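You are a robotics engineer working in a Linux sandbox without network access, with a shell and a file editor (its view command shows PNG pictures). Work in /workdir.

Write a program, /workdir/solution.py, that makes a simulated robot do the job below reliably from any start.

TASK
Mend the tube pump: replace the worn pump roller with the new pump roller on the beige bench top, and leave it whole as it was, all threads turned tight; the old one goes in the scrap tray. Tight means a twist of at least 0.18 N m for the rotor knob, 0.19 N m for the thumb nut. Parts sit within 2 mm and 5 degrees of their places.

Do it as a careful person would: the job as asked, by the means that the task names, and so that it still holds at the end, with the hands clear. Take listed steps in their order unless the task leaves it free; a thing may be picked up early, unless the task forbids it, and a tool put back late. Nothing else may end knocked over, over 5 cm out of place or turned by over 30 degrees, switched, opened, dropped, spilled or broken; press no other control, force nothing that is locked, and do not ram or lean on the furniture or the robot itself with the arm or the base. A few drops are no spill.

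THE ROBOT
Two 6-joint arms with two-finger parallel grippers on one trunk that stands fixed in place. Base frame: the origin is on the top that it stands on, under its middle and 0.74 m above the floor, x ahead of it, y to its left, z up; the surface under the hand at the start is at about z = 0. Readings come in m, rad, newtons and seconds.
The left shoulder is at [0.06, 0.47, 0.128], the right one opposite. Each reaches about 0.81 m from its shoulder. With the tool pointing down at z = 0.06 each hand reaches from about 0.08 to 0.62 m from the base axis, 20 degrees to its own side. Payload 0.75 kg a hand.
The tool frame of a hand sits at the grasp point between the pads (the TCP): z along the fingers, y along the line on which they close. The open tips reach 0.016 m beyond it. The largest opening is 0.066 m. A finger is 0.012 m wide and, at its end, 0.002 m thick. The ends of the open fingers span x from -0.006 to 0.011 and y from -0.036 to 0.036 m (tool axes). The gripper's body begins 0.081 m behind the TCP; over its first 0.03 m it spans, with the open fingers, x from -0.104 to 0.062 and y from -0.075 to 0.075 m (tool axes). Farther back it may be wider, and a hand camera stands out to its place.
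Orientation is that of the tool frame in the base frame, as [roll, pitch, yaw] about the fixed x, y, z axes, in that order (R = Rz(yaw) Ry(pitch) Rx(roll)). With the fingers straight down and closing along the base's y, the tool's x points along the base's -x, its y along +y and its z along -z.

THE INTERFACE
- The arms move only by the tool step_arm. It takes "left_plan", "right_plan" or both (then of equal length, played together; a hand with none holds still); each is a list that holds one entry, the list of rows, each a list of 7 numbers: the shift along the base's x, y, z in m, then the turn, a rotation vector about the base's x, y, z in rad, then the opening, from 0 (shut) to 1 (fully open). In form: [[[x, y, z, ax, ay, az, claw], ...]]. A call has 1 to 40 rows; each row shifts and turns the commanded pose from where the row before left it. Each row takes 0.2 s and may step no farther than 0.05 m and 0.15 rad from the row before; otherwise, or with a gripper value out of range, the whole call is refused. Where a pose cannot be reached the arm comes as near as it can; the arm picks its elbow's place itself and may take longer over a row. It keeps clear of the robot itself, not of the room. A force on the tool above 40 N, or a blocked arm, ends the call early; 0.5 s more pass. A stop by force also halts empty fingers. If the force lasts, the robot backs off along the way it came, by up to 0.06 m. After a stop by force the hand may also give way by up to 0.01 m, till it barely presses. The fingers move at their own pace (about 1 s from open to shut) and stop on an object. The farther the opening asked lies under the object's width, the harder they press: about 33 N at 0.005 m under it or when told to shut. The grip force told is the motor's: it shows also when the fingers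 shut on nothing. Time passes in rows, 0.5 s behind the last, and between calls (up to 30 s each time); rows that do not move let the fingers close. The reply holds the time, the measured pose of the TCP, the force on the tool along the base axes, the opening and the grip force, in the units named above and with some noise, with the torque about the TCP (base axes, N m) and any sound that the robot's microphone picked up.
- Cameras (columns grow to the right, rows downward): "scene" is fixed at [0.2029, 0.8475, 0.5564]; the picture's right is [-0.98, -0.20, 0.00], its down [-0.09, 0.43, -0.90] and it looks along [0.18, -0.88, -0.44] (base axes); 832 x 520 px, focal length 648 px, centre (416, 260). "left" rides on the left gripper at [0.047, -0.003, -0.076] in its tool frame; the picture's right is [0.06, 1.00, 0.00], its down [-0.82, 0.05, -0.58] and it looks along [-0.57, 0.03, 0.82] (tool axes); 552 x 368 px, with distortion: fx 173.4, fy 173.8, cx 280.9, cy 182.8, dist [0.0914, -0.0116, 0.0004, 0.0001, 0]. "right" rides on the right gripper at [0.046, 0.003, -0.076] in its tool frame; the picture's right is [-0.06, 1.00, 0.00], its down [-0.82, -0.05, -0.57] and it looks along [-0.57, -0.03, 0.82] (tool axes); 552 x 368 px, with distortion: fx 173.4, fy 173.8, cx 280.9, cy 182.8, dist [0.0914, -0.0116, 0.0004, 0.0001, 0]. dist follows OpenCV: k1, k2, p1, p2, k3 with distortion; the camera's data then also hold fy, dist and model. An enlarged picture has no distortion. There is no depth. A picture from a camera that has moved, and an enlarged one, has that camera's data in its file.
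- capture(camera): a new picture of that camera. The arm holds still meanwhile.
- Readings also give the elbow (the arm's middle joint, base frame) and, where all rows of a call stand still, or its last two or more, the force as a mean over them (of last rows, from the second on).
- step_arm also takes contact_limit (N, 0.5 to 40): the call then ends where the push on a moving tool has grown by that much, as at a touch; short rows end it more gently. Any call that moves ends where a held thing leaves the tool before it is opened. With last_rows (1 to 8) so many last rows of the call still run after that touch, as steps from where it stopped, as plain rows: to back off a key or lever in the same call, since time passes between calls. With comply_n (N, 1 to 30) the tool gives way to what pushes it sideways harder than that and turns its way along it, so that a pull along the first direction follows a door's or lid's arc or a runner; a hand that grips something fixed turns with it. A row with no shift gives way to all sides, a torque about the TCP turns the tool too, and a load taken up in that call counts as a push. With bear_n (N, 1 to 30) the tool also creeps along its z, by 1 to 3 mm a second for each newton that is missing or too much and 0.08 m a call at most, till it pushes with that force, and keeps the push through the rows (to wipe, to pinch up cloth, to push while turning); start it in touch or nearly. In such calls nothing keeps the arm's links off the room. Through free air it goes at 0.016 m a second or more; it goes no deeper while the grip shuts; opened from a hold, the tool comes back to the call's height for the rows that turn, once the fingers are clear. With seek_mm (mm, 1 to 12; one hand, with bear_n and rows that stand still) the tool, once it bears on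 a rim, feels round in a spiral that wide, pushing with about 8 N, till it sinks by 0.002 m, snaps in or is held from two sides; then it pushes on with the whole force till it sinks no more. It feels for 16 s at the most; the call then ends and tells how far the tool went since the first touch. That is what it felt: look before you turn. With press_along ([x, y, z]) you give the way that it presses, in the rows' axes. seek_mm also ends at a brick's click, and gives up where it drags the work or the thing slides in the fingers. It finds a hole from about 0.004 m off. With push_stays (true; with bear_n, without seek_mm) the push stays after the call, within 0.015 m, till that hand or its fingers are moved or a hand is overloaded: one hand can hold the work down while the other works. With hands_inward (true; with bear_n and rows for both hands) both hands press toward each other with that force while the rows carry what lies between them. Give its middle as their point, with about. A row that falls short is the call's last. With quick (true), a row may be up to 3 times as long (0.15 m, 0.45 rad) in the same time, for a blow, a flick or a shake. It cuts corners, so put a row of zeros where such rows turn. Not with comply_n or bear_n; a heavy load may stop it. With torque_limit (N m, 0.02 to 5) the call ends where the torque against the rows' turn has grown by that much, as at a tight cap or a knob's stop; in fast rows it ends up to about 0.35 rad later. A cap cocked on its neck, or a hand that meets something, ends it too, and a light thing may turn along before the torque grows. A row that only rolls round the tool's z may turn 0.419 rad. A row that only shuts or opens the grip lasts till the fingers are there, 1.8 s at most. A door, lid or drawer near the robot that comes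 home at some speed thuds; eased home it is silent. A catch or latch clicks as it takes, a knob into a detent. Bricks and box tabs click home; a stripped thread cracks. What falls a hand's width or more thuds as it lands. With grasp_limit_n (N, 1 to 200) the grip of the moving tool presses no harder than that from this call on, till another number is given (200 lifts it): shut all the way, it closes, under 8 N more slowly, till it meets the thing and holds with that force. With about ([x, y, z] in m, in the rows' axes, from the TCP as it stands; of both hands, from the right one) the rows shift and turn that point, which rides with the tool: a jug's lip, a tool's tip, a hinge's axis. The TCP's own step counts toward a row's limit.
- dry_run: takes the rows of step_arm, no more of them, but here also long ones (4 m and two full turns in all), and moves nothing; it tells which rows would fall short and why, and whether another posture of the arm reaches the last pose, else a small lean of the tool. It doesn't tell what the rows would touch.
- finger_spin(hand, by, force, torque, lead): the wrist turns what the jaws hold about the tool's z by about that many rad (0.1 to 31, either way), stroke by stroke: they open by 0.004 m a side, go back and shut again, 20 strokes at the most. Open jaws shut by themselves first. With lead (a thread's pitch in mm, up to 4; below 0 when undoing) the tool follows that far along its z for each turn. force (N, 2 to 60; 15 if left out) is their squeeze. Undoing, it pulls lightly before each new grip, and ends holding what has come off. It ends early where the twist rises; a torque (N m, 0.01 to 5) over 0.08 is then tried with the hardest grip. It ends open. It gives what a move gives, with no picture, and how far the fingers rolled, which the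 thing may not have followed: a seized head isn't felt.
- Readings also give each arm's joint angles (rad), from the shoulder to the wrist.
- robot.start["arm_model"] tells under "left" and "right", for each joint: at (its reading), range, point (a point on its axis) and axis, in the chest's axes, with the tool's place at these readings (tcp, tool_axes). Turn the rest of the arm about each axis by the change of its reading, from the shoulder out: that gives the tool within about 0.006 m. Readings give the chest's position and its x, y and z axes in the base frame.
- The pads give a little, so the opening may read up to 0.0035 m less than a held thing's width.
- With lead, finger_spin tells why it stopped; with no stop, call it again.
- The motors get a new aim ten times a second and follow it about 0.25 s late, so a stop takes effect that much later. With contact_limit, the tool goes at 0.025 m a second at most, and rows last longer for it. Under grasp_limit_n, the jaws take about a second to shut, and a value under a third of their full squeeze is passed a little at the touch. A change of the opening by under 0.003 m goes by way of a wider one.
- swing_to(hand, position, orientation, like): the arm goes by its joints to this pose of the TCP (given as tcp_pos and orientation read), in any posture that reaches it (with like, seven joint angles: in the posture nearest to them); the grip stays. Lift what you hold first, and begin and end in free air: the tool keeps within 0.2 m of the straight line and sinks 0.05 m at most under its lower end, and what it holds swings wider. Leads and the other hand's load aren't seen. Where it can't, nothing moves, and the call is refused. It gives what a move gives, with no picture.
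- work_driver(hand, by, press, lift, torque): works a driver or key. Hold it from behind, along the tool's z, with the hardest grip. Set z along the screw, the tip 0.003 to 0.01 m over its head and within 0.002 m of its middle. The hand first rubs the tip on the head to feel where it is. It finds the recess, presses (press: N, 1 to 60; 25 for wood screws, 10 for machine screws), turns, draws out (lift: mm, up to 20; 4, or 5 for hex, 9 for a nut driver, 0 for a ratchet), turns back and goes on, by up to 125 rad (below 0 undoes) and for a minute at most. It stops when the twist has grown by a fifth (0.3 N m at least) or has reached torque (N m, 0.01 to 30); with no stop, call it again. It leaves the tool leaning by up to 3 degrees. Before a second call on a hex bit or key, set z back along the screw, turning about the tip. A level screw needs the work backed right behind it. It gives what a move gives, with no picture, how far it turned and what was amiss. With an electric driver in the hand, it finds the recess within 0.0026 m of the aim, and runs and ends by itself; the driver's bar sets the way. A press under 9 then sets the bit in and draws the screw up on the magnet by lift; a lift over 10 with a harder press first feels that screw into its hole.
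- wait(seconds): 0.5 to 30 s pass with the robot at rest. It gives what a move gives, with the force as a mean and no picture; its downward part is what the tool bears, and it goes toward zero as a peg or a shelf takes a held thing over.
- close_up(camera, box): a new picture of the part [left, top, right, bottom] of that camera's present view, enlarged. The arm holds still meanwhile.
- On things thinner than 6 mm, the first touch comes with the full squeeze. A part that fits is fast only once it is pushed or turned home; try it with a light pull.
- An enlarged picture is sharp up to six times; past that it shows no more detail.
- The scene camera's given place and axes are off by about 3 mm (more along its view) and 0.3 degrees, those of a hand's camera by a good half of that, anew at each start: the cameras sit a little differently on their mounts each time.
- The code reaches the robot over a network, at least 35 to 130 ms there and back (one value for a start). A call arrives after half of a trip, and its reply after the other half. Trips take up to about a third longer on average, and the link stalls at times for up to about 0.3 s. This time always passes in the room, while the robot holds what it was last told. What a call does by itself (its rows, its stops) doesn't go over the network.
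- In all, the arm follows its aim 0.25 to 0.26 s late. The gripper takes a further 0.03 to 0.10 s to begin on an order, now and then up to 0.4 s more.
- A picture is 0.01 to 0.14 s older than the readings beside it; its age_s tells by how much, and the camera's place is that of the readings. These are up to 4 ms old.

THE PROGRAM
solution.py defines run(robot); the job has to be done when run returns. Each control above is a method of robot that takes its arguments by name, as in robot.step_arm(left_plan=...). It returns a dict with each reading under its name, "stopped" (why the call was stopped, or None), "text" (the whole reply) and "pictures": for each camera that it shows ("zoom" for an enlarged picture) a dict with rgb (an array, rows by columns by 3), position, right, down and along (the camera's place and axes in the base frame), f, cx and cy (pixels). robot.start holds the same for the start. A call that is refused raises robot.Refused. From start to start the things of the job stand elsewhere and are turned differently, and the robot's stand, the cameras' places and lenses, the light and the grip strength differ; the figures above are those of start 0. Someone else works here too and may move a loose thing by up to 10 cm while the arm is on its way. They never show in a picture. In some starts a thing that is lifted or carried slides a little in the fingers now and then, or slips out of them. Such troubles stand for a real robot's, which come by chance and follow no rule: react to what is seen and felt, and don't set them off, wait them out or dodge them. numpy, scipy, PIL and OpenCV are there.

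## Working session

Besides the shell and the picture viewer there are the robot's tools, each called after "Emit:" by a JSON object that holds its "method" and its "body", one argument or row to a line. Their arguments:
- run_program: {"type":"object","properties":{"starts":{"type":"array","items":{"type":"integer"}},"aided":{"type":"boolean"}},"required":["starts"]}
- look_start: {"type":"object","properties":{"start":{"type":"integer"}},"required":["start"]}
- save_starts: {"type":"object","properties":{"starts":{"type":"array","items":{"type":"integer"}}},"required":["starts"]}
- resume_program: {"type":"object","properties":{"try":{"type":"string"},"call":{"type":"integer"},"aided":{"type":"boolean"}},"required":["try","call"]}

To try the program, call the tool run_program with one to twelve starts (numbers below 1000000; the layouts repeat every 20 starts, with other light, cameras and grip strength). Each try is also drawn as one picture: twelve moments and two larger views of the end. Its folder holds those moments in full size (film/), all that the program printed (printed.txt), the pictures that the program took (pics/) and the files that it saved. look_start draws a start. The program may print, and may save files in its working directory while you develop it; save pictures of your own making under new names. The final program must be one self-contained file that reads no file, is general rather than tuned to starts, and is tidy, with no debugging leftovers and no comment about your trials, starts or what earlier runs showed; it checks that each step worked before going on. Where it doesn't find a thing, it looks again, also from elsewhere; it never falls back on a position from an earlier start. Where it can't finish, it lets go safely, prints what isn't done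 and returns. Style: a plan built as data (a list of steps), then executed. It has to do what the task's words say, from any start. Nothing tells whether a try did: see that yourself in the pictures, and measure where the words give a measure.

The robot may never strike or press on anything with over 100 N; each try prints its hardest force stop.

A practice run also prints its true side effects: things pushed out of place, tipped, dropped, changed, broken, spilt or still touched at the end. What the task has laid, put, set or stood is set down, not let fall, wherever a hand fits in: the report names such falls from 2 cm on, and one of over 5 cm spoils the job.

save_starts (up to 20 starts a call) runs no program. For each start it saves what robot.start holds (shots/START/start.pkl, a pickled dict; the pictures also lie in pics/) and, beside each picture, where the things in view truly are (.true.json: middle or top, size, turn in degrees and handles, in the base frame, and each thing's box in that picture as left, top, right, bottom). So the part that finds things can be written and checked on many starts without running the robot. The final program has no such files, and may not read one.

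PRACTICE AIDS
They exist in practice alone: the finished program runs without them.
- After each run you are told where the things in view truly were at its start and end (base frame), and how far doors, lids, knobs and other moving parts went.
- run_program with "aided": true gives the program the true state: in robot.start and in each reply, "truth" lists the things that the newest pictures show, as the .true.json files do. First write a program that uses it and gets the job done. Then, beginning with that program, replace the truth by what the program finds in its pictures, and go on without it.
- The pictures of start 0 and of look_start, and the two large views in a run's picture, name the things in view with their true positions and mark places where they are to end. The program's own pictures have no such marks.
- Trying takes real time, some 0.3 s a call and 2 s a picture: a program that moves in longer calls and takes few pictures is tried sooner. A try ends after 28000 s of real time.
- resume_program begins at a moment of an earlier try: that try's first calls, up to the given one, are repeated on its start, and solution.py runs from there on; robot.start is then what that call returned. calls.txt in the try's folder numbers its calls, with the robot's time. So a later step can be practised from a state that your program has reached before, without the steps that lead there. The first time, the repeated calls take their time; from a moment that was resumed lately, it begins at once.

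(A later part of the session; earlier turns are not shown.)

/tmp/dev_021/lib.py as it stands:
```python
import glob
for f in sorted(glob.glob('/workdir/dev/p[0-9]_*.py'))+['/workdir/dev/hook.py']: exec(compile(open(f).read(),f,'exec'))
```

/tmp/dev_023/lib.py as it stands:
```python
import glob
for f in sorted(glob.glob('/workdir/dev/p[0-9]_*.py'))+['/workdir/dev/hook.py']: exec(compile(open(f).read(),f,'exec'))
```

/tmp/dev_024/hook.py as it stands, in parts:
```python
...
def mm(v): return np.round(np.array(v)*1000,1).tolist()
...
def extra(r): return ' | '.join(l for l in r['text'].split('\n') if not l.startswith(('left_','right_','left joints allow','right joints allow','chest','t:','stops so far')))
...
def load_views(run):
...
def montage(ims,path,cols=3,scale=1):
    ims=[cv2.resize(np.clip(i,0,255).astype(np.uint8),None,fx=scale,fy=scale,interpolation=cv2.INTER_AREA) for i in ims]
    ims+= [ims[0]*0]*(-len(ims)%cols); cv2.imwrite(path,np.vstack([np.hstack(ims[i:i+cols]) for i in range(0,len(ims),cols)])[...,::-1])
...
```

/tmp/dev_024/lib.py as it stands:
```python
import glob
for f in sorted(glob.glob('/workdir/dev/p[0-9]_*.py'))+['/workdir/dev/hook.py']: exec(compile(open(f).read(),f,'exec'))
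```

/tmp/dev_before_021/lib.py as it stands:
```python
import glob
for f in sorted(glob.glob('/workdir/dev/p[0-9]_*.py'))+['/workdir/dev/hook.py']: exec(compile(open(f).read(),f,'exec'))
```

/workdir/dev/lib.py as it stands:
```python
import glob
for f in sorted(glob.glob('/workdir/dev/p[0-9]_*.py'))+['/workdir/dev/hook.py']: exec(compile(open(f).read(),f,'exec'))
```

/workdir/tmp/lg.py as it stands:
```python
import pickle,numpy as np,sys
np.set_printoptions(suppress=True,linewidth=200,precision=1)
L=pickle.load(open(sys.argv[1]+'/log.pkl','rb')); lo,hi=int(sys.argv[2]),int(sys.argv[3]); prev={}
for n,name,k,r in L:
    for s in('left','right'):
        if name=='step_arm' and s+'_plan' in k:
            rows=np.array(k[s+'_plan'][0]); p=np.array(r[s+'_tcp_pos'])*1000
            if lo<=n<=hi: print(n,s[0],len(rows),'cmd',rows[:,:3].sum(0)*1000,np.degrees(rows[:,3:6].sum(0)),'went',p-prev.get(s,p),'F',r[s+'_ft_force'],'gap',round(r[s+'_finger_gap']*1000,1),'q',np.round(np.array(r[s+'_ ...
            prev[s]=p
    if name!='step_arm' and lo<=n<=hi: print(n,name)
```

```bash
cd /workdir && for s in 44 45 46 49 52 58; do echo "=== $s"; grep -n -E "Trouble|Not done|STATE|staged" runs/024_start$s/trace.txt | tail -12; done
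```

```text
=== 44
424:[547-550 t786] pick(knob) RAISED Trouble the knob is not where it was
425:Trouble: the knob is not where it was
446:STATE look_round_ call 597
478:[597-600 t870] pick(knob) RAISED Trouble the knob is not where it was
479:Trouble: the knob is not where it was
526:STATE look_round_ call 647
558:[647-650 t953] pick(knob) RAISED Trouble the knob is not where it was
559:Trouble: the knob is not where it was
580:STATE look_round_ call 697
612:[697-700 t1036] pick(knob) RAISED Trouble the knob is not where it was
613:Trouble: the knob is not where it was
615:Not done: put on knob; tighten knob; put on guard; put on left nut; tighten left nut; put on right nut; tighten right nut; stand clear
=== 45
648:Trouble: the knob is not where it was
697:STATE look_round_ call 692
729:[692-695 t1034] pick(knob) RAISED Trouble the knob is not where it was
730:Trouble: the knob is not where it was
777:STATE look_round_ call 739
793:[739-753 t1130] pick(knob) RAISED Trouble the left hand is held up
794:[739-753 t1130] stand_up(knob) RAISED Trouble the left hand is held up
795:Trouble: the left hand is held up
842:STATE look_round_ call 797
874:[797-801 t1210] pick(knob) RAISED Trouble the knob is not where it was
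875:Trouble: the knob is not where it was
877:Not done: put on knob; tighten knob; put on guard; put on left nut; tighten left nut; put on right nut; tighten right nut; stand clear
=== 46
793:STATE look_round_ call 953
798:[953-956 t1428] pick(right nut) RAISED Trouble the right nut is not where it was
799:[953-956 t1428] stand_up(right nut) RAISED Trouble the right nut is not where it was
800:Trouble: the right nut is not where it was
826:STATE look_round_ call 995
852:[1009-1010 t1539] set_down(left right nut) RAISED Trouble the left arm stopped: stopped in row 6 (left hand): the held thing left the tool; the commanded pose is now the measured one F[-1.0, 1.0, -0.0] gap 0.0
853:[995-1010 t1539] stand_up(right nut) RAISED Trouble the left arm stopped: stopped in row 6 (left hand): the held thing left the tool; the commanded pose is now the measured one
854:Trouble: the left arm stopped: stopped in row 6 (left hand): the held thing left the tool; the commanded pose is now the measured one
880:STATE look_round_ call 1050
966:[1080-1084 t1662] pick(right nut) RAISED Trouble the right nut is not where it was
967:Trouble: the right nut is not where it was
969:Not done: put on right nut; tighten right nut; stand clear
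=== 49
681:[624-627 t956] pick(knob) RAISED Trouble the knob is not where it was
682:[624-627 t956] stand_up(knob) RAISED Trouble the knob is not where it was
683:Trouble: the knob is not where it was
770:STATE look_round_ call 672
775:[672-675 t1046] pick(knob) RAISED Trouble the knob is not where it was
776:[672-675 t1046] stand_up(knob) RAISED Trouble the knob is not where it was
777:Trouble: the knob is not where it was
864:STATE look_round_ call 720
869:[720-723 t1135] pick(knob) RAISED Trouble the knob is not where it was
870:[720-723 t1135] stand_up(knob) RAISED Trouble the knob is not where it was
871:Trouble: the knob is not where it was
873:Not done: put on knob; tighten knob; put on guard; put on left nut; tighten left nut; put on right nut; tighten right nut; stand clear
=== 52
458:[517-520 t749] pick(knob) RAISED Trouble the knob is not where it was
459:Trouble: the knob is not where it was
532:STATE look_round_ call 565
564:[565-568 t827] pick(knob) RAISED Trouble the knob is not where it was
565:Trouble: the knob is not where it was
586:STATE look_round_ call 613
618:[613-616 t904] pick(knob) RAISED Trouble the knob is not where it was
619:Trouble: the knob is not where it was
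640:STATE look_round_ call 661
672:[661-664 t981] pick(knob) RAISED Trouble the knob is not where it was
673:Trouble: the knob is not where it was
675:Not done: put on knob; tighten knob; put on guard; put on left nut; tighten left nut; put on right nut; tighten right nut; stand clear
=== 58
582:[600-603 t928] pick(knob) RAISED Trouble the knob is not where it was
583:[600-603 t928] stand_up(knob) RAISED Trouble the knob is not where it was
584:Trouble: the knob is not where it was
657:STATE look_round_ call 648
662:[648-651 t1020] pick(knob) RAISED Trouble the knob is not where it was
663:[648-651 t1020] stand_up(knob) RAISED Trouble the knob is not where it was
664:Trouble: the knob is not where it was
737:STATE look_round_ call 696
742:[696-699 t1113] pick(knob) RAISED Trouble the knob is not where it was
743:[696-699 t1113] stand_up(knob) RAISED Trouble the knob is not where it was
744:Trouble: the knob is not where it was
746:Not done: put on knob; tighten knob; put on guard; put on left nut; tighten left nut; put on right nut; tighten right nut; stand clear
```

```bash
cd /workdir && python3 tmp/e3.py; sed -n 775,796p runs/024_start45/trace.txt | cut -c1-200; python3 tmp/lg.py runs/024_start45 739 754 | cut -c1-220
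```

```text
024_start40 | left bias [-0.8, 0.6] res 0.13 w 8.6
024_start41 | left bias [0.3, -0.5] res 0.16 w 1.8 | right bias [-0.9, 0.1] res 0.16 w 4.4
024_start44 | left bias [-1.8, 0.7] res 0.07 w 2.3 | right bias [6.1, 10.0] res 0.08 w 0.0
024_start45 | left bias [-13.2, -1.7] res 0.17 w 0.0
024_start46 | left bias [-5.7, -7.9] res 0.12 w 0.0 | right bias [-0.6, 0.5] res 0.13 w 7.1
024_start47 | left bias [-0.6, -0.8] res 0.11 w 7.4
024_start49 | left bias [-1.1, -0.8] res 0.09 w 2.4
024_start50 | left bias [-1.6, -0.9] res 0.59 w 4.2 | right bias [-0.2, 0.4] res 0.12 w 1.6
024_start52 | left bias [12.0, -17.8] res 0.09 w 0.0
024_start54 | left bias [-0.4, -0.8] res 0.14 w 8.9
024_start56 | left bias [-4.4, 49.5] res 0.15 w 0.0 | right bias [-1.3, -0.3] res 0.27 w 7.3
024_start58 | left bias [-1.3, -0.5] res 0.15 w 1.3
[737-739 t1104] find(worn roller) 
[697-739 t1104] look_round() 
STATE look_round_ call 739
===== put_on knob
[739-739 t1104] best_grip(knob) 5.4634 left [-5.0, 8.7, 3.8] tilt [18.5, -32.0] yaw -60.0
      v213 fit_resting 0.96/79 moved [-0.1, -1.2, 0.2] [0.0, 0.0, -0.9]
[741-742 t1121] sight(left knob) True F[1.0, -0.0, 1.0] gap 48.8
      v214 fit_resting 0.88/100 moved [0.5, 1.3, 0.2] [-0.0, 0.0, -1.8]
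[743-744 t1122] sight(left knob) True F[0.0, 0.0, 1.0] gap 48.8
   ! 745 None left hand out of reach, approached as far as the arm can: row 1 (row 1: the arm would meet the robot's body; short by 0.005 m and 0.017 rad)
   ! 746 None left hand out of reach, approached as far as the arm can: row 1 (row 1: the arm would meet the robot's body; short by 0.009 m and 0.0 rad)
   ! 747 None left hand out of reach, approached as far as the arm can: row 1 (row 1: the arm would meet the robot's body; short by 0.015 m and 0.0 rad)
   ! 748 None left hand out of reach, approached as far as the arm can: row 1 (row 1: the arm would meet the robot's body; short by 0.015 m and 0.0 rad)
   ! 749 None left hand out of reach, approached as far as the arm can: row 1 (row 1: the arm would meet the robot's body; short by 0.014 m and 0.0 rad)
   ! 750 None left hand out of reach, approached as far as the arm can: row 1 (row 1: the arm would meet the robot's body; short by 0.015 m and 0.0 rad)
   ! 751 None left hand out of reach, approached as far as the arm can: row 1 (row 1: the arm would meet the robot's body; short by 0.015 m and 0.0 rad)
   ! 752 None left hand out of reach, approached as far as the arm can: row 1 (row 1: the arm would meet the robot's body; short by 0.015 m and 0.0 rad)
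   ! 753 None left hand out of reach, approached as far as the arm can: row 1 (row 1: the arm would meet the robot's body; short by 0.014 m and 0.0 rad)
[739-753 t1130] pick(knob) RAISED Trouble the left hand is held up
[739-753 t1130] stand_up(knob) RAISED Trouble the left hand is held up
Trouble: the left hand is held up
[753-755 t1135] free_hands() 
739 close_up
740 r 14 cmd [ 115.7 -129.5    2.7] [  0.6  -1.1 -95.3] went [ 116.3 -124.6    5.6] F [0.5, 0.6, 1.5] gap 65.9 q [0.96, -0.61, 1.79, -0.01, 1.96, 0.92] 
741 l 23 cmd [  26.1  -28.6 -170.3] [ -7.7  46.5 112.1] went [  25.1  -26.1 -167.8] F [0.6, -0.2, 0.9] gap 48.8 q [0.36, -0.48, 2.43, 0.64, 1.42, 1.21] 
742 close_up
743 l 4 cmd [  -3.4   -3.7 -104.8] [-1.1  0.7 -2.1] went [  -3.2   -4.8 -105.3] F [0.3, 0.4, 0.7] gap 48.8 q [0.38, -0.18, 2.63, 0.76, 1.05, 0.86] 
744 close_up
745 l 1 cmd [  0.2   2.  -16.5] [-0.5  0.1 -2.1] went [ -1.    1.4 -11.9] F [1.1, 0.8, 1.6] gap 48.8 q [0.38, -0.12, 2.63, 0.78, 1.03, 0.78] ['left hand out of reach, approached as far as the arm can: row 1 (row 1: the a
746 l 2 cmd [  1.    0.3 -18.9] [-0.4 -0.2 -0.3] went [-0.1  0.1 -0.3] F [0.0, -0.6, 0.8] gap 48.8 q [0.38, -0.12, 2.63, 0.78, 1.03, 0.78] ['left hand out of reach, approached as far as the arm can: row 1 (row 1: the arm
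747 l 1 cmd [  1.4   0.5 -15.7] [-0.1 -0.3 -0.2] went [ 0.3 -0.2 -1.2] F [0.5, -0.2, 1.2] gap 48.8 q [0.37, -0.12, 2.63, 0.78, 1.02, 0.78] ['left hand out of reach, approached as far as the arm can: row 1 (row 1: the arm
748 l 1 cmd [  1.1   0.7 -14.8] [-0.1 -0.3 -0.2] went [-0.1  0.1 -0.1] F [1.0, -0.5, -0.1] gap 48.8 q [0.37, -0.12, 2.64, 0.78, 1.02, 0.78] ['left hand out of reach, approached as far as the arm can: row 1 (row 1: the ar
749 l 1 cmd [  1.2   0.6 -14.7] [-0.1 -0.3 -0.2] went [-0.1  0.   0. ] F [1.1, 0.1, 1.9] gap 48.8 q [0.37, -0.12, 2.64, 0.78, 1.02, 0.78] ['left hand out of reach, approached as far as the arm can: row 1 (row 1: the arm 
750 l 1 cmd [  1.3   0.6 -14.7] [-0.1 -0.3 -0.2] went [-0.1  0.1 -0.1] F [0.0, 0.1, 0.9] gap 48.8 q [0.37, -0.12, 2.64, 0.78, 1.02, 0.78] ['left hand out of reach, approached as far as the arm can: row 1 (row 1: the arm 
751 l 1 cmd [  1.4   0.5 -14.7] [-0.1 -0.3 -0.1] went [-0.1  0.  -0.1] F [0.4, -0.4, 1.1] gap 48.8 q [0.37, -0.12, 2.64, 0.78, 1.02, 0.78] ['left hand out of reach, approached as far as the arm can: row 1 (row 1: the arm
752 l 1 cmd [  1.5   0.5 -14.6] [-0.1 -0.3 -0.2] went [-0.1  0.1  0. ] F [0.3, -0.1, 1.6] gap 48.8 q [0.37, -0.12, 2.64, 0.78, 1.02, 0.78] ['left hand out of reach, approached as far as the arm can: row 1 (row 1: the arm
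753 l 1 cmd [  1.6   0.4 -14.6] [-0.1 -0.3 -0.2] went [ 0.   0.  -0.1] F [0.7, -0.3, 1.5] gap 48.8 q [0.37, -0.12, 2.64, 0.78, 1.02, 0.78] ['left hand out of reach, approached as far as the arm can: row 1 (row 1: the arm
754 r 1 cmd [-0.1 -0.2 -2.2] [-0.  0. -0.] went [-0.9 -1.6 -1.9] F [0.6, 1.2, 1.1] gap 65.9 q [0.96, -0.61, 1.8, -0.01, 1.96, 0.92] 
```

```bash
cd /workdir && grep -v -E "^      v[0-9]+ (fit_resting|fit_pump)" runs/024_start46/trace.txt | awk '/staged drop of the right nut/{f=1} f' | cut -c1-210 | head -90
```

```text
Trouble: staged drop of the right nut
[829-832 t1184] free_hands() 
===== look_round
      v185 calibrate_mount 0.97/93 moved [-0.1, 0.0, 0.1] [0.0, -0.0, -0.0]
      v190 calibrate_mount 0.93/89 moved [-0.1, 0.0, 0.1] [0.0, -0.0, -0.0]
[864-865 t1238] sight(left right nut) True F[-1.0, 3.0, -3.0] gap 66.0
[862-865 t1238] find(right nut) 
[867-868 t1244] sight(right worn roller) True F[-0.0, -1.0, -2.0] gap 66.0
[865-868 t1244] find(worn roller) 
[832-868 t1244] look_round() 
STATE look_round_ call 868
===== put_on right nut
[868-868 t1244] best_grip(right nut) 5.5909 left [6.0, 3.5, 24.8] tilt [-37.0, -21.4] yaw 30.0
[871-872 t1265] sight(left right nut) False F[0.0, 3.0, -2.0] gap 46.3
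[868-872 t1265] pick(right nut) RAISED Trouble the right nut is not where it was
[868-872 t1265] stand_up(right nut) RAISED Trouble the right nut is not where it was
Trouble: the right nut is not where it was
[872-874 t1269] free_hands() 
===== look_round
      v202 calibrate_mount 0.96/92 moved [-0.0, -0.0, -0.0] [0.0, -0.0, -0.0]
      v207 calibrate_mount 0.93/89 moved [-0.1, 0.0, 0.1] [0.0, -0.0, -0.0]
[907-908 t1320] sight(left right nut) True F[-1.0, 3.0, -2.0] gap 66.1
[905-908 t1320] find(right nut) 
[910-911 t1326] sight(right worn roller) True F[-2.0, -2.0, -1.0] gap 66.0
[908-911 t1326] find(worn roller) 
[874-911 t1326] look_round() 
STATE look_round_ call 911
===== put_on right nut
[911-911 t1326] best_grip(right nut) 5.6637 left [6.0, 3.5, 24.8] tilt [-37.0, -21.4] yaw 30.0
[913-914 t1344] sight(left right nut) False F[0.0, 0.0, 1.0] gap 46.0
[911-914 t1344] pick(right nut) RAISED Trouble the right nut is not where it was
[911-914 t1344] stand_up(right nut) RAISED Trouble the right nut is not where it was
Trouble: the right nut is not where it was
[914-916 t1348] free_hands() 
===== look_round
      v219 calibrate_mount 0.98/94 moved [0.0, 0.0, 0.0] [0.0, -0.0, -0.0]
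      v224 calibrate_mount 0.93/89 moved [0.1, 0.0, -0.3] [0.0, -0.0, -0.0]
[949-950 t1400] sight(left right nut) True F[-2.0, 2.0, -2.0] gap 65.9
[947-950 t1400] find(right nut) 
[952-953 t1406] sight(right worn roller) True F[-2.0, -1.0, -2.0] gap 66.0
[950-953 t1406] find(worn roller) 
[916-953 t1406] look_round() 
STATE look_round_ call 953
===== put_on right nut
[953-953 t1406] best_grip(right nut) 5.6809 left [6.0, 3.5, 24.8] tilt [-37.0, -21.4] yaw 30.0
[955-956 t1428] sight(left right nut) False F[0.0, 0.0, 1.0] gap 46.2
[953-956 t1428] pick(right nut) RAISED Trouble the right nut is not where it was
[953-956 t1428] stand_up(right nut) RAISED Trouble the right nut is not where it was
Trouble: the right nut is not where it was
[956-958 t1431] free_hands() 
===== look_round
      v236 calibrate_mount 0.95/91 moved [-0.0, -0.0, -0.0] [0.0, -0.0, -0.0]
      v241 calibrate_mount 0.93/89 moved [-0.0, -0.0, 0.0] [0.0, -0.0, -0.0]
[991-992 t1485] sight(left right nut) True F[-0.0, 2.0, -2.0] gap 65.9
[989-992 t1485] find(right nut) 
[994-995 t1491] sight(right worn roller) True F[-0.0, -2.0, -1.0] gap 66.0
[992-995 t1491] find(worn roller) 
[958-995 t1491] look_round() 
STATE look_round_ call 995
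===== put_on right nut
[995-995 t1491] best_grip(right nut) 5.6710 left [5.0, -8.7, 27.8] tilt [-18.5, 32.0] yaw 120.0
[997-998 t1514] sight(left right nut) True F[1.0, 5.0, -1.0] gap 46.1
[999-1000 t1516] sight(left right nut) True F[-0.0, -0.0, 1.0] gap 46.1
      v254 refit_held 0.80/74 moved [1.2, -2.9, -3.1] [-2.1, -1.0, -0.0]
[995-1007 t1523] pick(right nut) left
[1007-1007 t1523] parking_spot(left right nut) [248.0, 128.0, 13.0] tilt [-28.6, -49.6] yaw 150.0 F[0.0, -0.0, -1.0] gap 24.8
      clutter 0
   ! 1010 stopped in row 6 (left hand): the held thing left the tool; the commanded pose is now the measured one heard: thud | stopped in row 6 (left hand): the held thing left the tool; the commanded pose is n
[1009-1010 t1539] set_down(left right nut) RAISED Trouble the left arm stopped: stopped in row 6 (left hand): the held thing left the tool; the commanded pose is now the measured one F[-1.0, 1.0, -0.0] gap 0.0
[995-1010 t1539] stand_up(right nut) RAISED Trouble the left arm stopped: stopped in row 6 (left hand): the held thing left the tool; the commanded pose is now the measured one
Trouble: the left arm stopped: stopped in row 6 (left hand): the held thing left the tool; the commanded pose is now the measured one
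[1010-1013 t1545] free_hands() 
===== look_round
      v256 calibrate_mount 0.95/91 moved [0.0, -0.0, 0.0] [0.0, -0.0, -0.0]
      v261 calibrate_mount 0.93/89 moved [-0.2, 0.0, 0.4] [0.0, -0.0, -0.0]
[1046-1047 t1599] sight(left right nut) True F[-1.0, 2.0, -1.0] gap 66.2
[1044-1047 t1599] find(right nut) 
[1049-1050 t1605] sight(right worn roller) True F[-2.0, -2.0, -1.0] gap 66.0
[1047-1050 t1605] find(worn roller) 
[1013-1050 t1605] look_round() 
STATE look_round_ call 1050
===== put_on right nut
[1050-1050 t1605] best_grip(right nut) 1.7884 left [-7.5, 2.0, 47.6] tilt [44.2, -11.8] yaw 165.0
[1054-1055 t1625] sight(left right nut) True F[0.0, 1.0, -0.0] gap 45.9
[1056-1057 t1627] sight(left right nut) True F[1.0, 0.0, 0.0] gap 45.9
[1058-1059 t1629] sight(left right nut) True F[-0.0, -0.0, 1.0] gap 45.9
      v275 refit_held 0.99/135 moved [-0.9, 1.5, -0.8] [2.2, 1.5, 0.0]
[1050-1065 t1635] pick(right nut) left
[1065-1065 t1635] parking_spot(left right nut) [320.0, 144.0, 0.0] tilt [0.0, 0.0] yaw -89.2 F[1.0, 0.0, -2.0] gap 24.6
      clutter 0
```

```bash
cd /workdir && grep -v -E "^      v[0-9]+ (fit_resting|fit_pump)" runs/024_start46/trace.txt | awk '/staged drop of the right nut/{f=1} f' | cut -c1-210 | tail -22; python3 tmp/lg.py runs/024_start46 1000 1084 | cut -c1-200; python3 - <<'E'
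import pickle
L=pickle.load(open('/workdir/runs/024_start46/log.pkl','rb'))
for n,name,k,r in L:
    if 995<n<1090 and r.get('truth'):
        print(n,[(x['name'],[round(c*1000) for c in x['centre']],x.get('tilt'),x['yaw']) for x in r['truth'] if 'nut' in x['name']])
E
```

```text
      v275 refit_held 0.99/135 moved [-0.9, 1.5, -0.8] [2.2, 1.5, 0.0]
[1050-1065 t1635] pick(right nut) left
[1065-1065 t1635] parking_spot(left right nut) [320.0, 144.0, 0.0] tilt [0.0, 0.0] yaw -89.2 F[1.0, 0.0, -2.0] gap 24.6
      clutter 0
      v277 refit_held 0.74/99 moved [0.1, -0.3, -0.1] [-0.3, 0.1, 0.0]
      v277 refit_held 0.74/99 moved [0.1, -0.3, -0.1] [-0.3, 0.1, 0.0]
      v277 refit_held 0.74/98 moved [-4.5, 0.9, -0.6] [1.2, 5.5, 0.0]
      v277 refit_held 0.75/100 moved [4.6, -1.4, 0.8] [-1.7, -5.2, -0.0]
      v277 refit_held 0.72/97 moved [-9.1, 2.1, -0.6] [2.6, 10.9, 0.0]
      v277 refit_held 0.58/82 moved [3.1, -0.9, 1.9] [0.1, 0.3, 0.0]
[1070-1076 t1651] lower(left right nut) -0.0012 F[-1.0, 2.0, 6.0] gap 24.6
[1079-1080 t1655] sight(left right nut) True F[-0.0, -1.0, -3.0] gap 45.8
[1067-1080 t1655] set_down(left right nut)  F[-0.0, -1.0, -3.0] gap 45.8
[1050-1080 t1655] stand_up(right nut) 
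[1080-1080 t1655] best_grip(right nut) inf right [0.0, 0.0, 40.0] tilt [0.0, 0.0] yaw 0.0
[1080-1080 t1655] best_grip(right nut) 0.0941 left [0.0, 0.0, 40.0] tilt [0.0, 0.0] yaw 165.0
[1081-1082 t1660] sight(left right nut) True F[-1.0, 2.0, -2.0] gap 45.8
[1083-1084 t1662] sight(left right nut) True F[-1.0, 0.0, 2.0] gap 45.8
[1080-1084 t1662] pick(right nut) RAISED Trouble the right nut is not where it was
Trouble: the right nut is not where it was
[1084-1086 t1667] free_hands() 
Not done: put on right nut; tighten right nut; stand clear
1000 close_up
1001 l 1 cmd [  3.4  -1.4 -15.7] [0.8 0.3 0.6] went [  0.9   0.3 -18.9] F [-1.2, 4.5, -0.9] gap 46.1 q [1.46, 0.96, 0.82, -0.43, 1.92, -0.65] 
1002 l 1 cmd [ 2.7 -2.   0. ] [-0.5 -0.1  0.3] went [ 2.9 -1.7 -1.3] F [0.0, 3.5, 0.2] gap 46.1 q [1.45, 0.97, 0.8, -0.43, 1.93, -0.65] 
1003 l 2 cmd [ -0.4  -0.4 -16.9] [-0.3 -0.1 -0.1] went [  0.8  -2.4 -13. ] F [-0.7, 0.2, 1.2] gap 46.1 q [1.46, 0.99, 0.8, -0.43, 1.9, -0.63] 
1004 l 1 cmd [-1.   2.1 -4.6] [ 0.2  0.1 -0.1] went [-0.5  1.9 -6.8] F [0.4, -6.5, 7.1] gap 45.6 q [1.46, 0.99, 0.82, -0.42, 1.88, -0.62] 
1005 l 1 cmd [0. 0. 0.] [0. 0. 0.] went [-5.2  1.5 -0.6] F [-1.9, 0.0, 5.3] gap 24.8 q [1.46, 0.99, 0.83, -0.42, 1.88, -0.63] 
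1006 l 4 cmd [-0.   0.1 21. ] [ 0.1 -0.1 -0.1] went [5.  3.3 5.6] F [0.2, -0.2, -1.4] gap 24.8 q [1.45, 0.99, 0.82, -0.42, 1.91, -0.64] 
1007 close_up
1008 l 32 cmd [ 41.9  86.2 192.2] [-66.2  62.9  10.8] went [ 43.4  80.2 203.3] F [1.8, -1.3, 0.1] gap 24.7 q [0.75, -0.0, 1.86, 0.99, 1.21, -1.6] 
1009 close_up
1010 l 6 cmd [  -0.6    5.5 -159.3] [ 0.5 -1.8 -1.1] went [  -1.1    7.3 -150.7] F [-1.1, 0.9, -0.5] gap 0.0 q [0.74, 0.23, 2.12, 1.22, 0.97, -2.14] ['heard: thud', 'stopped in row 6 (left hand): the 
1011 r 1 cmd [-0.1  0.3 -4. ] [0.  0.  0.1] went [-0.6 -0.8 -4.1] F [1.2, 0.7, 1.6] gap 66.0 q [0.96, -0.61, 1.79, -0.08, 1.92, 0.96] 
1012 l 1 cmd [0. 0. 0.] [0. 0. 0.] went [ 0.1  0.2 -0.1] F [0.3, -0.3, -0.5] gap 28.9 q [0.74, 0.23, 2.12, 1.22, 0.97, -2.14] 
1013 l 17 cmd [ -3.1   1.1 250.8] [-0.3  0.2 -0.6] went [  2.9  -2.9 243.4] F [0.1, -0.4, -0.7] gap 28.9 q [0.74, -0.04, 1.6, 0.92, 1.4, -1.37] 
1014 l 23 cmd [-88.7 250.3   4.6] [ 73.4  13.9 102.8] went [-91.2 249.7  17.7] F [1.2, -1.3, 0.6] gap 28.9 q [0.96, -0.61, 1.74, -0.0, 2.0, 0.99] 
1015 r 2 cmd [-4.2 -1.7 -0.2] [ 0.4  0.7 -0.3] went [-2.5 -0.5 -0.1] F [1.0, 1.1, 1.4] gap 66.0 q [0.95, -0.62, 1.8, -0.06, 1.92, 0.96] 
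1016 close_up
1017 r 9 cmd [224.2 110.1  -1.5] [-1.6  0.5 -0.3] went [221.2 108.8  -4.9] F [-1.8, -1.5, -2.3] gap 66.0 q [0.65, 0.18, 1.04, -0.06, 1.9, 0.68] 
1018 close_up
1019 r 4 cmd [-96.1   0.6   3.9] [ 0.9 -0.9  0.6] went [-92.8   1.1   1.4] F [2.0, 1.4, 0.9] gap 66.0 q [0.83, -0.08, 1.36, -0.06, 1.84, 0.84] 
1020 close_up
1021 r 4 cmd [-103.1    1.5    2.3] [ 1.7 -0.5 -0.2] went [-104.5    3.6    5. ] F [0.6, 1.6, 1.2] gap 66.0 q [1.13, -0.28, 1.55, -0.08, 1.83, 1.14] 
1022 close_up
1023 r 4 cmd [-99.9   0.4  -2.3] [ 1.6  1.  -0.1] went [-102.    -1.    -0.8] F [0.9, 2.0, 1.2] gap 66.0 q [1.52, -0.38, 1.64, -0.07, 1.85, 1.54] 
1024 close_up
1025 r 6 cmd [  76.1 -114.6   -1.6] [-2.3  0.1 -0.2] went [  79.  -115.4    1.6] F [1.6, 1.5, 1.5] gap 66.0 q [0.93, -0.62, 1.79, -0.06, 1.93, 0.95] 
1026 l 2 cmd [  3.4  -0.5 -11.8] [-1.4  0.1  2. ] went [  2.1   0.7 -12.3] F [0.8, -1.1, 0.8] gap 66.2 q [0.93, -0.62, 1.8, 0.01, 1.96, 1.0] 
1027 close_up
1028 l 9 cmd [ 231.5 -110.1   -0.8] [-0.2 -0.3  0.1] went [ 230.8 -109.4   -6.2] F [-2.0, 1.1, -2.2] gap 66.2 q [0.62, 0.18, 1.04, 0.02, 1.92, 0.69] 
1029 close_up
1030 l 4 cmd [-99.1  -0.6   5.5] [ 0.  -0.3 -0.1] went [-95.5  -3.1   5.8] F [1.3, -1.5, 1.6] gap 66.2 q [0.8, -0.07, 1.34, 0.02, 1.87, 0.87] 
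1031 close_up
1032 l 4 cmd [-104.7    2.6   -0.2] [-0.1 -0.1  0.1] went [-106.4    3.2    0.6] F [0.7, -1.8, 2.2] gap 66.2 q [1.1, -0.3, 1.56, 0.01, 1.86, 1.17] 
1033 close_up
1034 l 4 cmd [-99.   -0.2  -0.8] [ 0.4  0.8 -0.2] went [-98.3  -2.2   2.6] F [0.4, -0.8, 1.2] gap 66.2 q [1.49, -0.37, 1.62, 0.0, 1.88, 1.55] 
1035 close_up
1036 l 14 cmd [ 245.  -164.2 -103. ] [-0.1  0.4  0.2] went [ 242.1 -161.3 -110.5] F [2.2, -2.9, 0.9] gap 66.2 q [0.98, 0.43, 1.02, 0.02, 1.71, 1.04] 
1037 close_up
1038 l 4 cmd [ 12.8 -12.4 -12.9] [-0.4 -0.8 22.9] went [ 12.  -12.2  -7.7] F [0.1, -0.4, 0.1] gap 66.2 q [0.98, 0.47, 0.98, 0.0, 1.68, 1.44] 
1039 close_up
1040 l 16 cmd [-183.7  284.9  114.8] [  1.3  -1.2 -22.5] went [-180.6  283.7  119.1] F [0.9, -1.1, 1.0] gap 66.2 q [0.91, -0.62, 1.78, 0.02, 1.96, 0.99] 
1041 r 16 cmd [ 165.2  292.8 -102.5] [-0.2 -0.4  0.9] went [ 163.5  291.6 -109.7] F [1.7, 1.3, 1.8] gap 66.0 q [1.02, 0.47, 0.95, -0.06, 1.69, 1.04] 
1042 close_up
1043 r 4 cmd [ 10.4   9.6 -14.1] [  1.9  -0.5 -22.9] went [  8.6  10.3 -14. ] F [2.0, 1.8, 0.5] gap 66.0 q [1.02, 0.52, 0.92, -0.07, 1.67, 1.44] 
1044 close_up
1045 r 16 cmd [-175.  -301.   120.4] [-2.8 -1.4 21.3] went [-173.8 -298.9  127. ] F [0.6, 0.2, 0.5] gap 66.0 q [0.95, -0.62, 1.78, -0.06, 1.93, 0.98] 
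1046 l 10 cmd [  38.7 -147.5   -2.5] [  0.   -0.9 -64.8] went [  37.  -142.1   -7.4] F [-0.8, 2.1, -1.3] gap 66.2 q [1.1, -0.17, 1.46, 0.02, 1.86, 0.05] 
1047 close_up
1048 l 10 cmd [-40.  143.6   4.3] [ 0.3 -0.4 63.8] went [-38.9 137.8   7.8] F [-0.2, -1.1, 0.8] gap 66.2 q [0.96, -0.61, 1.78, 0.0, 1.96, 1.0] 
1049 r 7 cmd [104.6  83.9  -6.2] [-4.6  0.3 46.3] went [102.6  77.8 -11.5] F [-1.6, -1.7, -0.9] gap 66.0 q [0.82, -0.22, 1.51, -0.06, 1.83, 0.04] 
1050 close_up
1051 r 7 cmd [-103.7  -79.9    4.6] [  4.1  -1.5 -46. ] went [-99.9 -74.9   8.1] F [0.8, 0.8, 1.6] gap 66.0 q [0.96, -0.61, 1.78, -0.08, 1.92, 0.98] 
1052 l 40 cmd [  77.1 -198.9  -29.2] [  43.1  -45.3 -224.6] went [  75.8 -194.9  -32.2] F [1.0, -2.0, 1.1] gap 45.9 q [1.3, -0.19, 1.64, -0.39, 1.4, -2.71] 
1053 l 4 cmd [   0.4   -0.3 -102.4] [-0.   0.3  0. ] went [ -1.6   1.6 -99.5] F [0.0, -0.4, 0.6] gap 45.9 q [1.31, -0.19, 1.98, -0.44, 1.08, -2.57] 
1054 swing_to
1055 close_up
1056 l 5 cmd [   7.4   -3.3 -132.2] [-1.5 -0.7 -0.6] went [   6.3   -2.1 -127.5] F [1.2, 0.0, 0.5] gap 45.9 q [1.28, -0.0, 2.24, -0.64, 0.65, -2.28] 
1057 close_up
1058 l 1 cmd [-1.9 -0.5 -5.7] [ 0.3 -0.1 -0.3] went [ 0.   0.2 -6.2] F [-0.4, -0.5, 0.9] gap 45.9 q [1.29, 0.01, 2.25, -0.66, 0.64, -2.26] 
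1059 close_up
1060 l 1 cmd [ -2.7  -1.  -12. ] [-0.2  0.1 -0.2] went [ -2.9  -1.3 -11.6] F [1.1, -0.7, 1.5] gap 45.9 q [1.3, 0.04, 2.26, -0.71, 0.61, -2.19] 
1061 l 3 cmd [  1.1   0.3 -20.7] [-0.1  0.1 -0.2] went [ -0.3  -1.3 -21.5] F [-0.6, -1.6, 1.3] gap 45.9 q [1.3, 0.1, 2.29, -0.79, 0.55, -2.09] 
1062 l 1 cmd [ 1.1  1.6 -1.8] [0.2 0.2 0.2] went [ 0.9  1.3 -1. ] F [-0.3, -0.6, 0.5] gap 45.9 q [1.29, 0.1, 2.29, -0.78, 0.54, -2.11] 
1063 l 1 cmd [0. 0. 0.] [0. 0. 0.] went [ 0.4  1.1 -1. ] F [-0.5, -0.7, 1.3] gap 24.6 q [1.29, 0.1, 2.29, -0.79, 0.53, -2.1] 
1064 l 4 cmd [-0.5  0.4 21.2] [ 0.   0.1 -0.2] went [-1.4  5.1 10.7] F [0.9, 0.3, -1.8] gap 24.6 q [1.29, 0.06, 2.28, -0.71, 0.59, -2.2] 
1065 close_up
1066 l 28 cmd [ 97.3  -0.9 193.6] [-37.1  92.4 113.3] went [ 99.   -6.5 199.9] F [1.4, -1.0, 1.3] gap 24.6 q [0.5, 0.0, 1.82, 0.97, 1.23, -1.53] 
1067 close_up
1068 l 5 cmd [  -0.2    4.9 -143.8] [-2.2 -0.2  0.3] went [  -3.     5.  -139.3] F [0.0, -0.3, 1.1] gap 24.6 q [0.48, 0.21, 2.1, 1.23, 1.02, -2.05] 
1069 close_up
1070 l 3 cmd [  3.6   0.1 -34.3] [ 0.3 -0.4  0.1] went [  4.1  -0.1 -35.5] F [-0.3, -0.2, 0.1] gap 24.6 q [0.48, 0.3, 2.11, 1.3, 0.99, -2.18] 
1071 l 1 cmd [ 0.  0. -4.] [0. 0. 0.] went [-0.4  0.4 -4.6] F [0.4, 1.3, 0.4] gap 24.6 q [0.48, 0.31, 2.12, 1.3, 0.98, -2.19] 
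1072 l 1 cmd [ 0.  0. -2.] [0. 0. 0.] went [ 0.1  0.  -1.8] F [0.5, 0.4, 0.0] gap 24.6 q [0.48, 0.31, 2.12, 1.31, 0.98, -2.2] 
1073 l 1 cmd [ 0.  0. -2.] [0. 0. 0.] went [ 0.3  0.2 -1.6] F [0.4, -0.3, 1.5] gap 24.6 q [0.48, 0.32, 2.12, 1.31, 0.98, -2.21] 
1074 l 1 cmd [ 0.  0. -2.] [0. 0. 0.] went [ 0.4 -0.3 -1. ] F [0.5, 0.5, 1.6] gap 24.6 q [0.48, 0.32, 2.12, 1.31, 0.98, -2.21] 
1075 l 1 cmd [ 0.  0. -2.] [0. 0. 0.] went [ 0.3 -0.1 -1.8] F [1.3, -0.2, 1.7] gap 24.6 q [0.48, 0.33, 2.12, 1.32, 0.98, -2.22] 
1076 l 1 cmd [ 0.  0. -2.] [0. 0. 0.] went [ 0.7 -0.6 -0.1] F [-1.1, 1.9, 6.2] gap 24.6 q [0.48, 0.33, 2.12, 1.33, 0.98, -2.22] 
1077 l 1 cmd [0. 0. 4.] [0. 0. 0.] went [0.  0.  0.1] F [1.8, -0.8, 4.5] gap 24.6 q [0.48, 0.33, 2.12, 1.33, 0.98, -2.22] 
1078 l 1 cmd [0. 0. 0.] [0. 0. 0.] went [0. 0. 0.] F [0.1, 0.8, 0.3] gap 45.8 q [0.48, 0.33, 2.12, 1.33, 0.98, -2.23] 
1079 l 5 cmd [-1.3  0.  45.9] [-0.   0.1 -0.2] went [-4.2  3.7 35.2] F [-0.2, -0.7, -2.7] gap 45.8 q [0.48, 0.23, 2.1, 1.23, 1.01, -2.05] 
1080 close_up
1081 l 13 cmd [ -4.  -11.5 108.5] [ 50.6 -19.4  -6.1] went [ -2.  -12.7 115.6] F [-1.1, 2.5, -1.7] gap 45.8 q [0.89, 0.2, 1.4, 0.01, 1.52, -0.89] 
1082 close_up
1083 l 5 cmd [   0.4    0.3 -124.4] [ 0.4 -0.1  2.3] went [   0.7    0.2 -118.9] F [-0.8, 0.3, 1.6] gap 45.8 q [0.89, 0.28, 1.7, 0.0, 1.14, -0.84] 
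1084 close_up
996 [('thumb nut', [371, 52, 134], 0, 66.0), ('thumb nut', [201, 17, 22], 180, -180.0)]
997 [('thumb nut', [371, 52, 134], 0, 66.0), ('thumb nut', [201, 17, 22], 180, -180.0)]
998 [('thumb nut', [371, 52, 134], 0, 66.0), ('thumb nut', [201, 17, 22], 180, -180.0)]
999 [('thumb nut', [371, 52, 134], 0, 66.0), ('thumb nut', [201, 17, 22], 180, -180.0)]
1000 [('thumb nut', [371, 52, 134], 0, 66.0), ('thumb nut', [201, 17, 22], 180, -180.0)]
1001 [('thumb nut', [371, 52, 134], 0, 66.0), ('thumb nut', [201, 17, 22], 180, -180.0)]
1002 [('thumb nut', [371, 52, 134], 0, 66.0), ('thumb nut', [201, 17, 22], 180, -180.0)]
1003 [('thumb nut', [371, 52, 134], 0, 66.0), ('thumb nut', [201, 17, 22], 180, -180.0)]
1004 [('thumb nut', [371, 52, 134], 0, 66.0), ('thumb nut', [201, 17, 22], 180, -180.0)]
1005 [('thumb nut', [371, 52, 134], 0, 66.0), ('thumb nut', [195, 20, 22], 180, 179.0)]
1006 [('thumb nut', [371, 52, 134], 0, 66.0), ('thumb nut', [200, 23, 28], 179, 179.0)]
1007 [('thumb nut', [371, 52, 134], 0, 66.0), ('thumb nut', [200, 23, 28], 179, 179.0)]
1008 [('thumb nut', [371, 52, 134], 0, 66.0), ('thumb nut', [238, 101, 211], 86, 150.0)]
1009 [('thumb nut', [371, 52, 134], 0, 66.0), ('thumb nut', [238, 101, 211], 86, 150.0)]
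1010 [('thumb nut', [371, 52, 134], 0, 66.0), ('thumb nut', [247, 131, 11], 79, 77.0)]
1011 [('thumb nut', [371, 52, 134], 0, 66.0), ('thumb nut', [247, 131, 11], 79, 77.0)]
1012 [('thumb nut', [371, 52, 134], 0, 66.0), ('thumb nut', [247, 131, 11], 79, 77.0)]
1013 [('thumb nut', [371, 52, 134], 0, 66.0), ('thumb nut', [247, 131, 11], 79, 77.0)]
1014 [('thumb nut', [371, 52, 134], 0, 66.0), ('thumb nut', [247, 131, 11], 79, 77.0)]
1015 [('thumb nut', [371, 52, 134], 0, 66.0), ('thumb nut', [247, 131, 11], 79, 77.0)]
1016 [('thumb nut', [371, 52, 134], 0, 66.0), ('thumb nut', [247, 131, 11], 79, 77.0)]
1017 [('thumb nut', [371, 52, 134], 0, 66.0), ('thumb nut', [247, 131, 11], 79, 77.0)]
1018 [('thumb nut', [371, 52, 134], 0, 66.0), ('thumb nut', [247, 131, 11], 79, 77.0)]
1019 [('thumb nut', [371, 52, 134], 0, 66.0), ('thumb nut', [247, 131, 11], 79, 77.0)]
1020 [('thumb nut', [371, 52, 134], 0, 66.0), ('thumb nut', [247, 131, 11], 79, 77.0)]
1021 [('thumb nut', [371, 52, 134], 0, 66.0), ('thumb nut', [247, 131, 11], 79, 77.0)]
1022 [('thumb nut', [371, 52, 134], 0, 66.0), ('thumb nut', [247, 131, 11], 79, 77.0)]
1023 [('thumb nut', [371, 52, 134], 0, 66.0), ('thumb nut', [247, 131, 11], 79, 77.0)]
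1024 [('thumb nut', [371, 52, 134], 0, 66.0), ('thumb nut', [247, 131, 11], 79, 77.0)]
1025 [('thumb nut', [371, 52, 134], 0, 66.0), ('thumb nut', [247, 131, 11], 79, 77.0)]
1026 [('thumb nut', [371, 52, 134], 0, 66.0), ('thumb nut', [247, 131, 11], 79, 77.0)]
1027 [('thumb nut', [371, 52, 134], 0, 66.0), ('thumb nut', [247, 131, 11], 79, 77.0)]
1028 [('thumb nut', [371, 52, 134], 0, 66.0), ('thumb nut', [247, 131, 11], 79, 77.0)]
1029 [('thumb nut', [371, 52, 134], 0, 66.0), ('thumb nut', [247, 131, 11], 79, 77.0)]
1030 [('thumb nut', [371, 52, 134], 0, 66.0), ('thumb nut', [247, 131, 11], 79, 77.0)]
1031 [('thumb nut', [371, 52, 134], 0, 66.0), ('thumb nut', [247, 131, 11], 79, 77.0)]
1032 [('thumb nut', [371, 52, 134], 0, 66.0), ('thumb nut', [247, 131, 11], 79, 77.0)]
1033 [('thumb nut', [371, 52, 134], 0, 66.0), ('thumb nut', [247, 131, 11], 79, 77.0)]
1034 [('thumb nut', [371, 52, 134], 0, 66.0), ('thumb nut', [247, 131, 11], 79, 77.0)]
1035 [('thumb nut', [371, 52, 134], 0, 66.0), ('thumb nut', [247, 131, 11], 79, 77.0)]
1036 [('thumb nut', [371, 52, 134], 0, 66.0), ('thumb nut', [247, 131, 11], 79, 77.0)]
1037 [('thumb nut', [371, 52, 134], 0, 66.0), ('thumb nut', [247, 131, 11], 79, 77.0)]
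1038 [('thumb nut', [371, 52, 134], 0, 66.0), ('thumb nut', [247, 131, 11], 79, 77.0)]
1039 [('thumb nut', [371, 52, 134], 0, 66.0), ('thumb nut', [247, 131, 11], 79, 77.0)]
1040 [('thumb nut', [371, 52, 134], 0, 66.0), ('thumb nut', [247, 131, 11], 79, 77.0)]
1041 [('thumb nut', [371, 52, 134], 0, 66.0), ('thumb nut', [247, 131, 11], 79, 77.0)]
1042 [('thumb nut', [371, 52, 134], 0, 66.0), ('thumb nut', [247, 131, 11], 79, 77.0)]
1043 [('thumb nut', [371, 52, 134], 0, 66.0), ('thumb nut', [247, 131, 11], 79, 77.0)]
1044 [('thumb nut', [371, 52, 134], 0, 66.0), ('thumb nut', [247, 131, 11], 79, 77.0)]
1045 [('thumb nut', [371, 52, 134], 0, 66.0), ('thumb nut', [247, 131, 11], 79, 77.0)]
1046 [('thumb nut', [371, 52, 134], 0, 66.0), ('thumb nut', [247, 131, 11], 79, 77.0)]
1047 [('thumb nut', [371, 52, 134], 0, 66.0), ('thumb nut', [247, 131, 11], 79, 77.0)]
1048 [('thumb nut', [371, 52, 134], 0, 66.0), ('thumb nut', [247, 131, 11], 79, 77.0)]
1049 [('thumb nut', [371, 52, 134], 0, 66.0), ('thumb nut', [247, 131, 11], 79, 77.0)]
1050 [('thumb nut', [371, 52, 134], 0, 66.0), ('thumb nut', [247, 131, 11], 79, 77.0)]
1051 [('thumb nut', [371, 52, 134], 0, 66.0), ('thumb nut', [247, 131, 11], 79, 77.0)]
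1052 [('thumb nut', [371, 52, 134], 0, 66.0), ('thumb nut', [247, 131, 11], 79, 77.0)]
1053 [('thumb nut', [371, 52, 134], 0, 66.0), ('thumb nut', [247, 131, 11], 79, 77.0)]
1054 [('thumb nut', [371, 52, 134], 0, 66.0), ('thumb nut', [247, 131, 11], 79, 77.0)]
1055 [('thumb nut', [371, 52, 134], 0, 66.0), ('thumb nut', [247, 131, 11], 79, 77.0)]
1056 [('thumb nut', [371, 52, 134], 0, 66.0), ('thumb nut', [247, 131, 11], 79, 77.0)]
1057 [('thumb nut', [371, 52, 134], 0, 66.0), ('thumb nut', [247, 131, 11], 79, 77.0)]
1058 [('thumb nut', [371, 52, 134], 0, 66.0), ('thumb nut', [247, 131, 11], 79, 77.0)]
1059 [('thumb nut', [371, 52, 134], 0, 66.0), ('thumb nut', [247, 131, 11], 79, 77.0)]
1060 [('thumb nut', [371, 52, 134], 0, 66.0), ('thumb nut', [247, 131, 11], 79, 77.0)]
1061 [('thumb nut', [371, 52, 134], 0, 66.0), ('thumb nut', [247, 131, 11], 79, 77.0)]
1062 [('thumb nut', [371, 52, 134], 0, 66.0), ('thumb nut', [247, 131, 11], 79, 77.0)]
1063 [('thumb nut', [371, 52, 134], 0, 66.0), ('thumb nut', [250, 132, 11], 79, 85.0)]
1064 [('thumb nut', [371, 52, 134], 0, 66.0), ('thumb nut', [248, 138, 21], 78, 86.0)]
1065 [('thumb nut', [371, 52, 134], 0, 66.0), ('thumb nut', [248, 138, 21], 78, 86.0)]
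1066 [('thumb nut', [371, 52, 134], 0, 66.0), ('thumb nut', [323, 138, 206], 2, -100.0)]
1067 [('thumb nut', [371, 52, 134], 0, 66.0), ('thumb nut', [323, 138, 206], 2, -100.0)]
1068 [('thumb nut', [371, 52, 134], 0, 66.0), ('thumb nut', [319, 143, 68], 2, -99.0)]
1069 [('thumb nut', [371, 52, 134], 0, 66.0), ('thumb nut', [320, 143, 68], 2, -99.0)]
1070 [('thumb nut', [371, 52, 134], 0, 66.0), ('thumb nut', [324, 142, 33], 2, -99.0)]
1071 [('thumb nut', [371, 52, 134], 0, 66.0), ('thumb nut', [323, 143, 28], 2, -99.0)]
1072 [('thumb nut', [371, 52, 134], 0, 66.0), ('thumb nut', [323, 143, 26], 2, -99.0)]
1073 [('thumb nut', [371, 52, 134], 0, 66.0), ('thumb nut', [324, 143, 25], 2, -99.0)]
1074 [('thumb nut', [371, 52, 134], 0, 66.0), ('thumb nut', [324, 143, 24], 2, -99.0)]
1075 [('thumb nut', [371, 52, 134], 0, 66.0), ('thumb nut', [324, 143, 22], 2, -99.0)]
1076 [('thumb nut', [371, 52, 134], 0, 66.0), ('thumb nut', [325, 142, 22], 2, -99.0)]
1077 [('thumb nut', [371, 52, 134], 0, 66.0), ('thumb nut', [325, 142, 22], 2, -99.0)]
1078 [('thumb nut', [371, 52, 134], 0, 66.0), ('thumb nut', [325, 142, 22], 0, -99.0)]
1079 [('thumb nut', [371, 52, 134], 0, 66.0), ('thumb nut', [325, 142, 22], 0, -99.0)]
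1080 [('thumb nut', [371, 52, 134], 0, 66.0), ('thumb nut', [325, 142, 22], 0, -99.0)]
1081 [('thumb nut', [371, 52, 134], 0, 66.0), ('thumb nut', [325, 142, 22], 0, -99.0)]
1082 [('thumb nut', [371, 52, 134], 0, 66.0), ('thumb nut', [325, 142, 22], 0, -99.0)]
1083 [('thumb nut', [371, 52, 134], 0, 66.0), ('thumb nut', [361, 138, 22], 78, -81.0)]
1084 [('thumb nut', [371, 52, 134], 0, 66.0), ('thumb nut', [354, 138, 17], 79, -83.0)]
1085 [('thumb nut', [371, 52, 134], 0, 66.0), ('thumb nut', [333, 136, 11], 79, -88.0)]
1086 [('thumb nut', [371, 52, 134], 0, 66.0), ('thumb nut', [333, 136, 11], 79, -88.0)]
1087 [('thumb nut', [371, 52, 134], 0, 66.0), ('thumb nut', [333, 136, 11], 79, -88.0)]
1088 [('thumb nut', [371, 52, 134], 0, 66.0), ('thumb nut', [333, 136, 11], 79, -88.0)]
```

```bash
cd /workdir && cat > tmp/f1.py <<'E'
exec(open('/workdir/dev/lib.py').read())
V=load_views('runs/024_start46')
S=[v for v in V if 1066<v.n<1090]
print([(v.n,v.file[-12:],mm(v.tool[:3,3])) for v in S])
montage([v.rgb for v in S],'tmp/a.png',3,.8)
L=pickle.load(open('runs/024_start46/log.pkl','rb'))
for n,name,k,r in L:
    if n in(1082,1083,1084,1085): print(n,r.get('t'),extra(r),[(x['name'],mm(x['centre'])) for x in r['truth']])
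E
python3 tmp/f1.py
```

```text
[(1067, '136_zoom.png', [323.1, 148.2, 231.7]), (1069, '138_zoom.png', [318.4, 153.5, 92.9]), (1080, '149_zoom.png', [319.4, 156.9, 82.6]), (1082, '151_zoom.png', [322.1, 144.5, 199.0]), (1084, '153_zoom.png', [322.0, 145.3, 80.2])]Traceback (most recent call last):
  File "/workdir/tmp/f1.py", line 8, in <module>
    if n in(1082,1083,1084,1085): print(n,r.get('t'),extra(r),[(x['name'],mm(x['centre'])) for x in r['truth']])
                                                                             ~^^^^^^^^^^
KeyError: 'centre'
```

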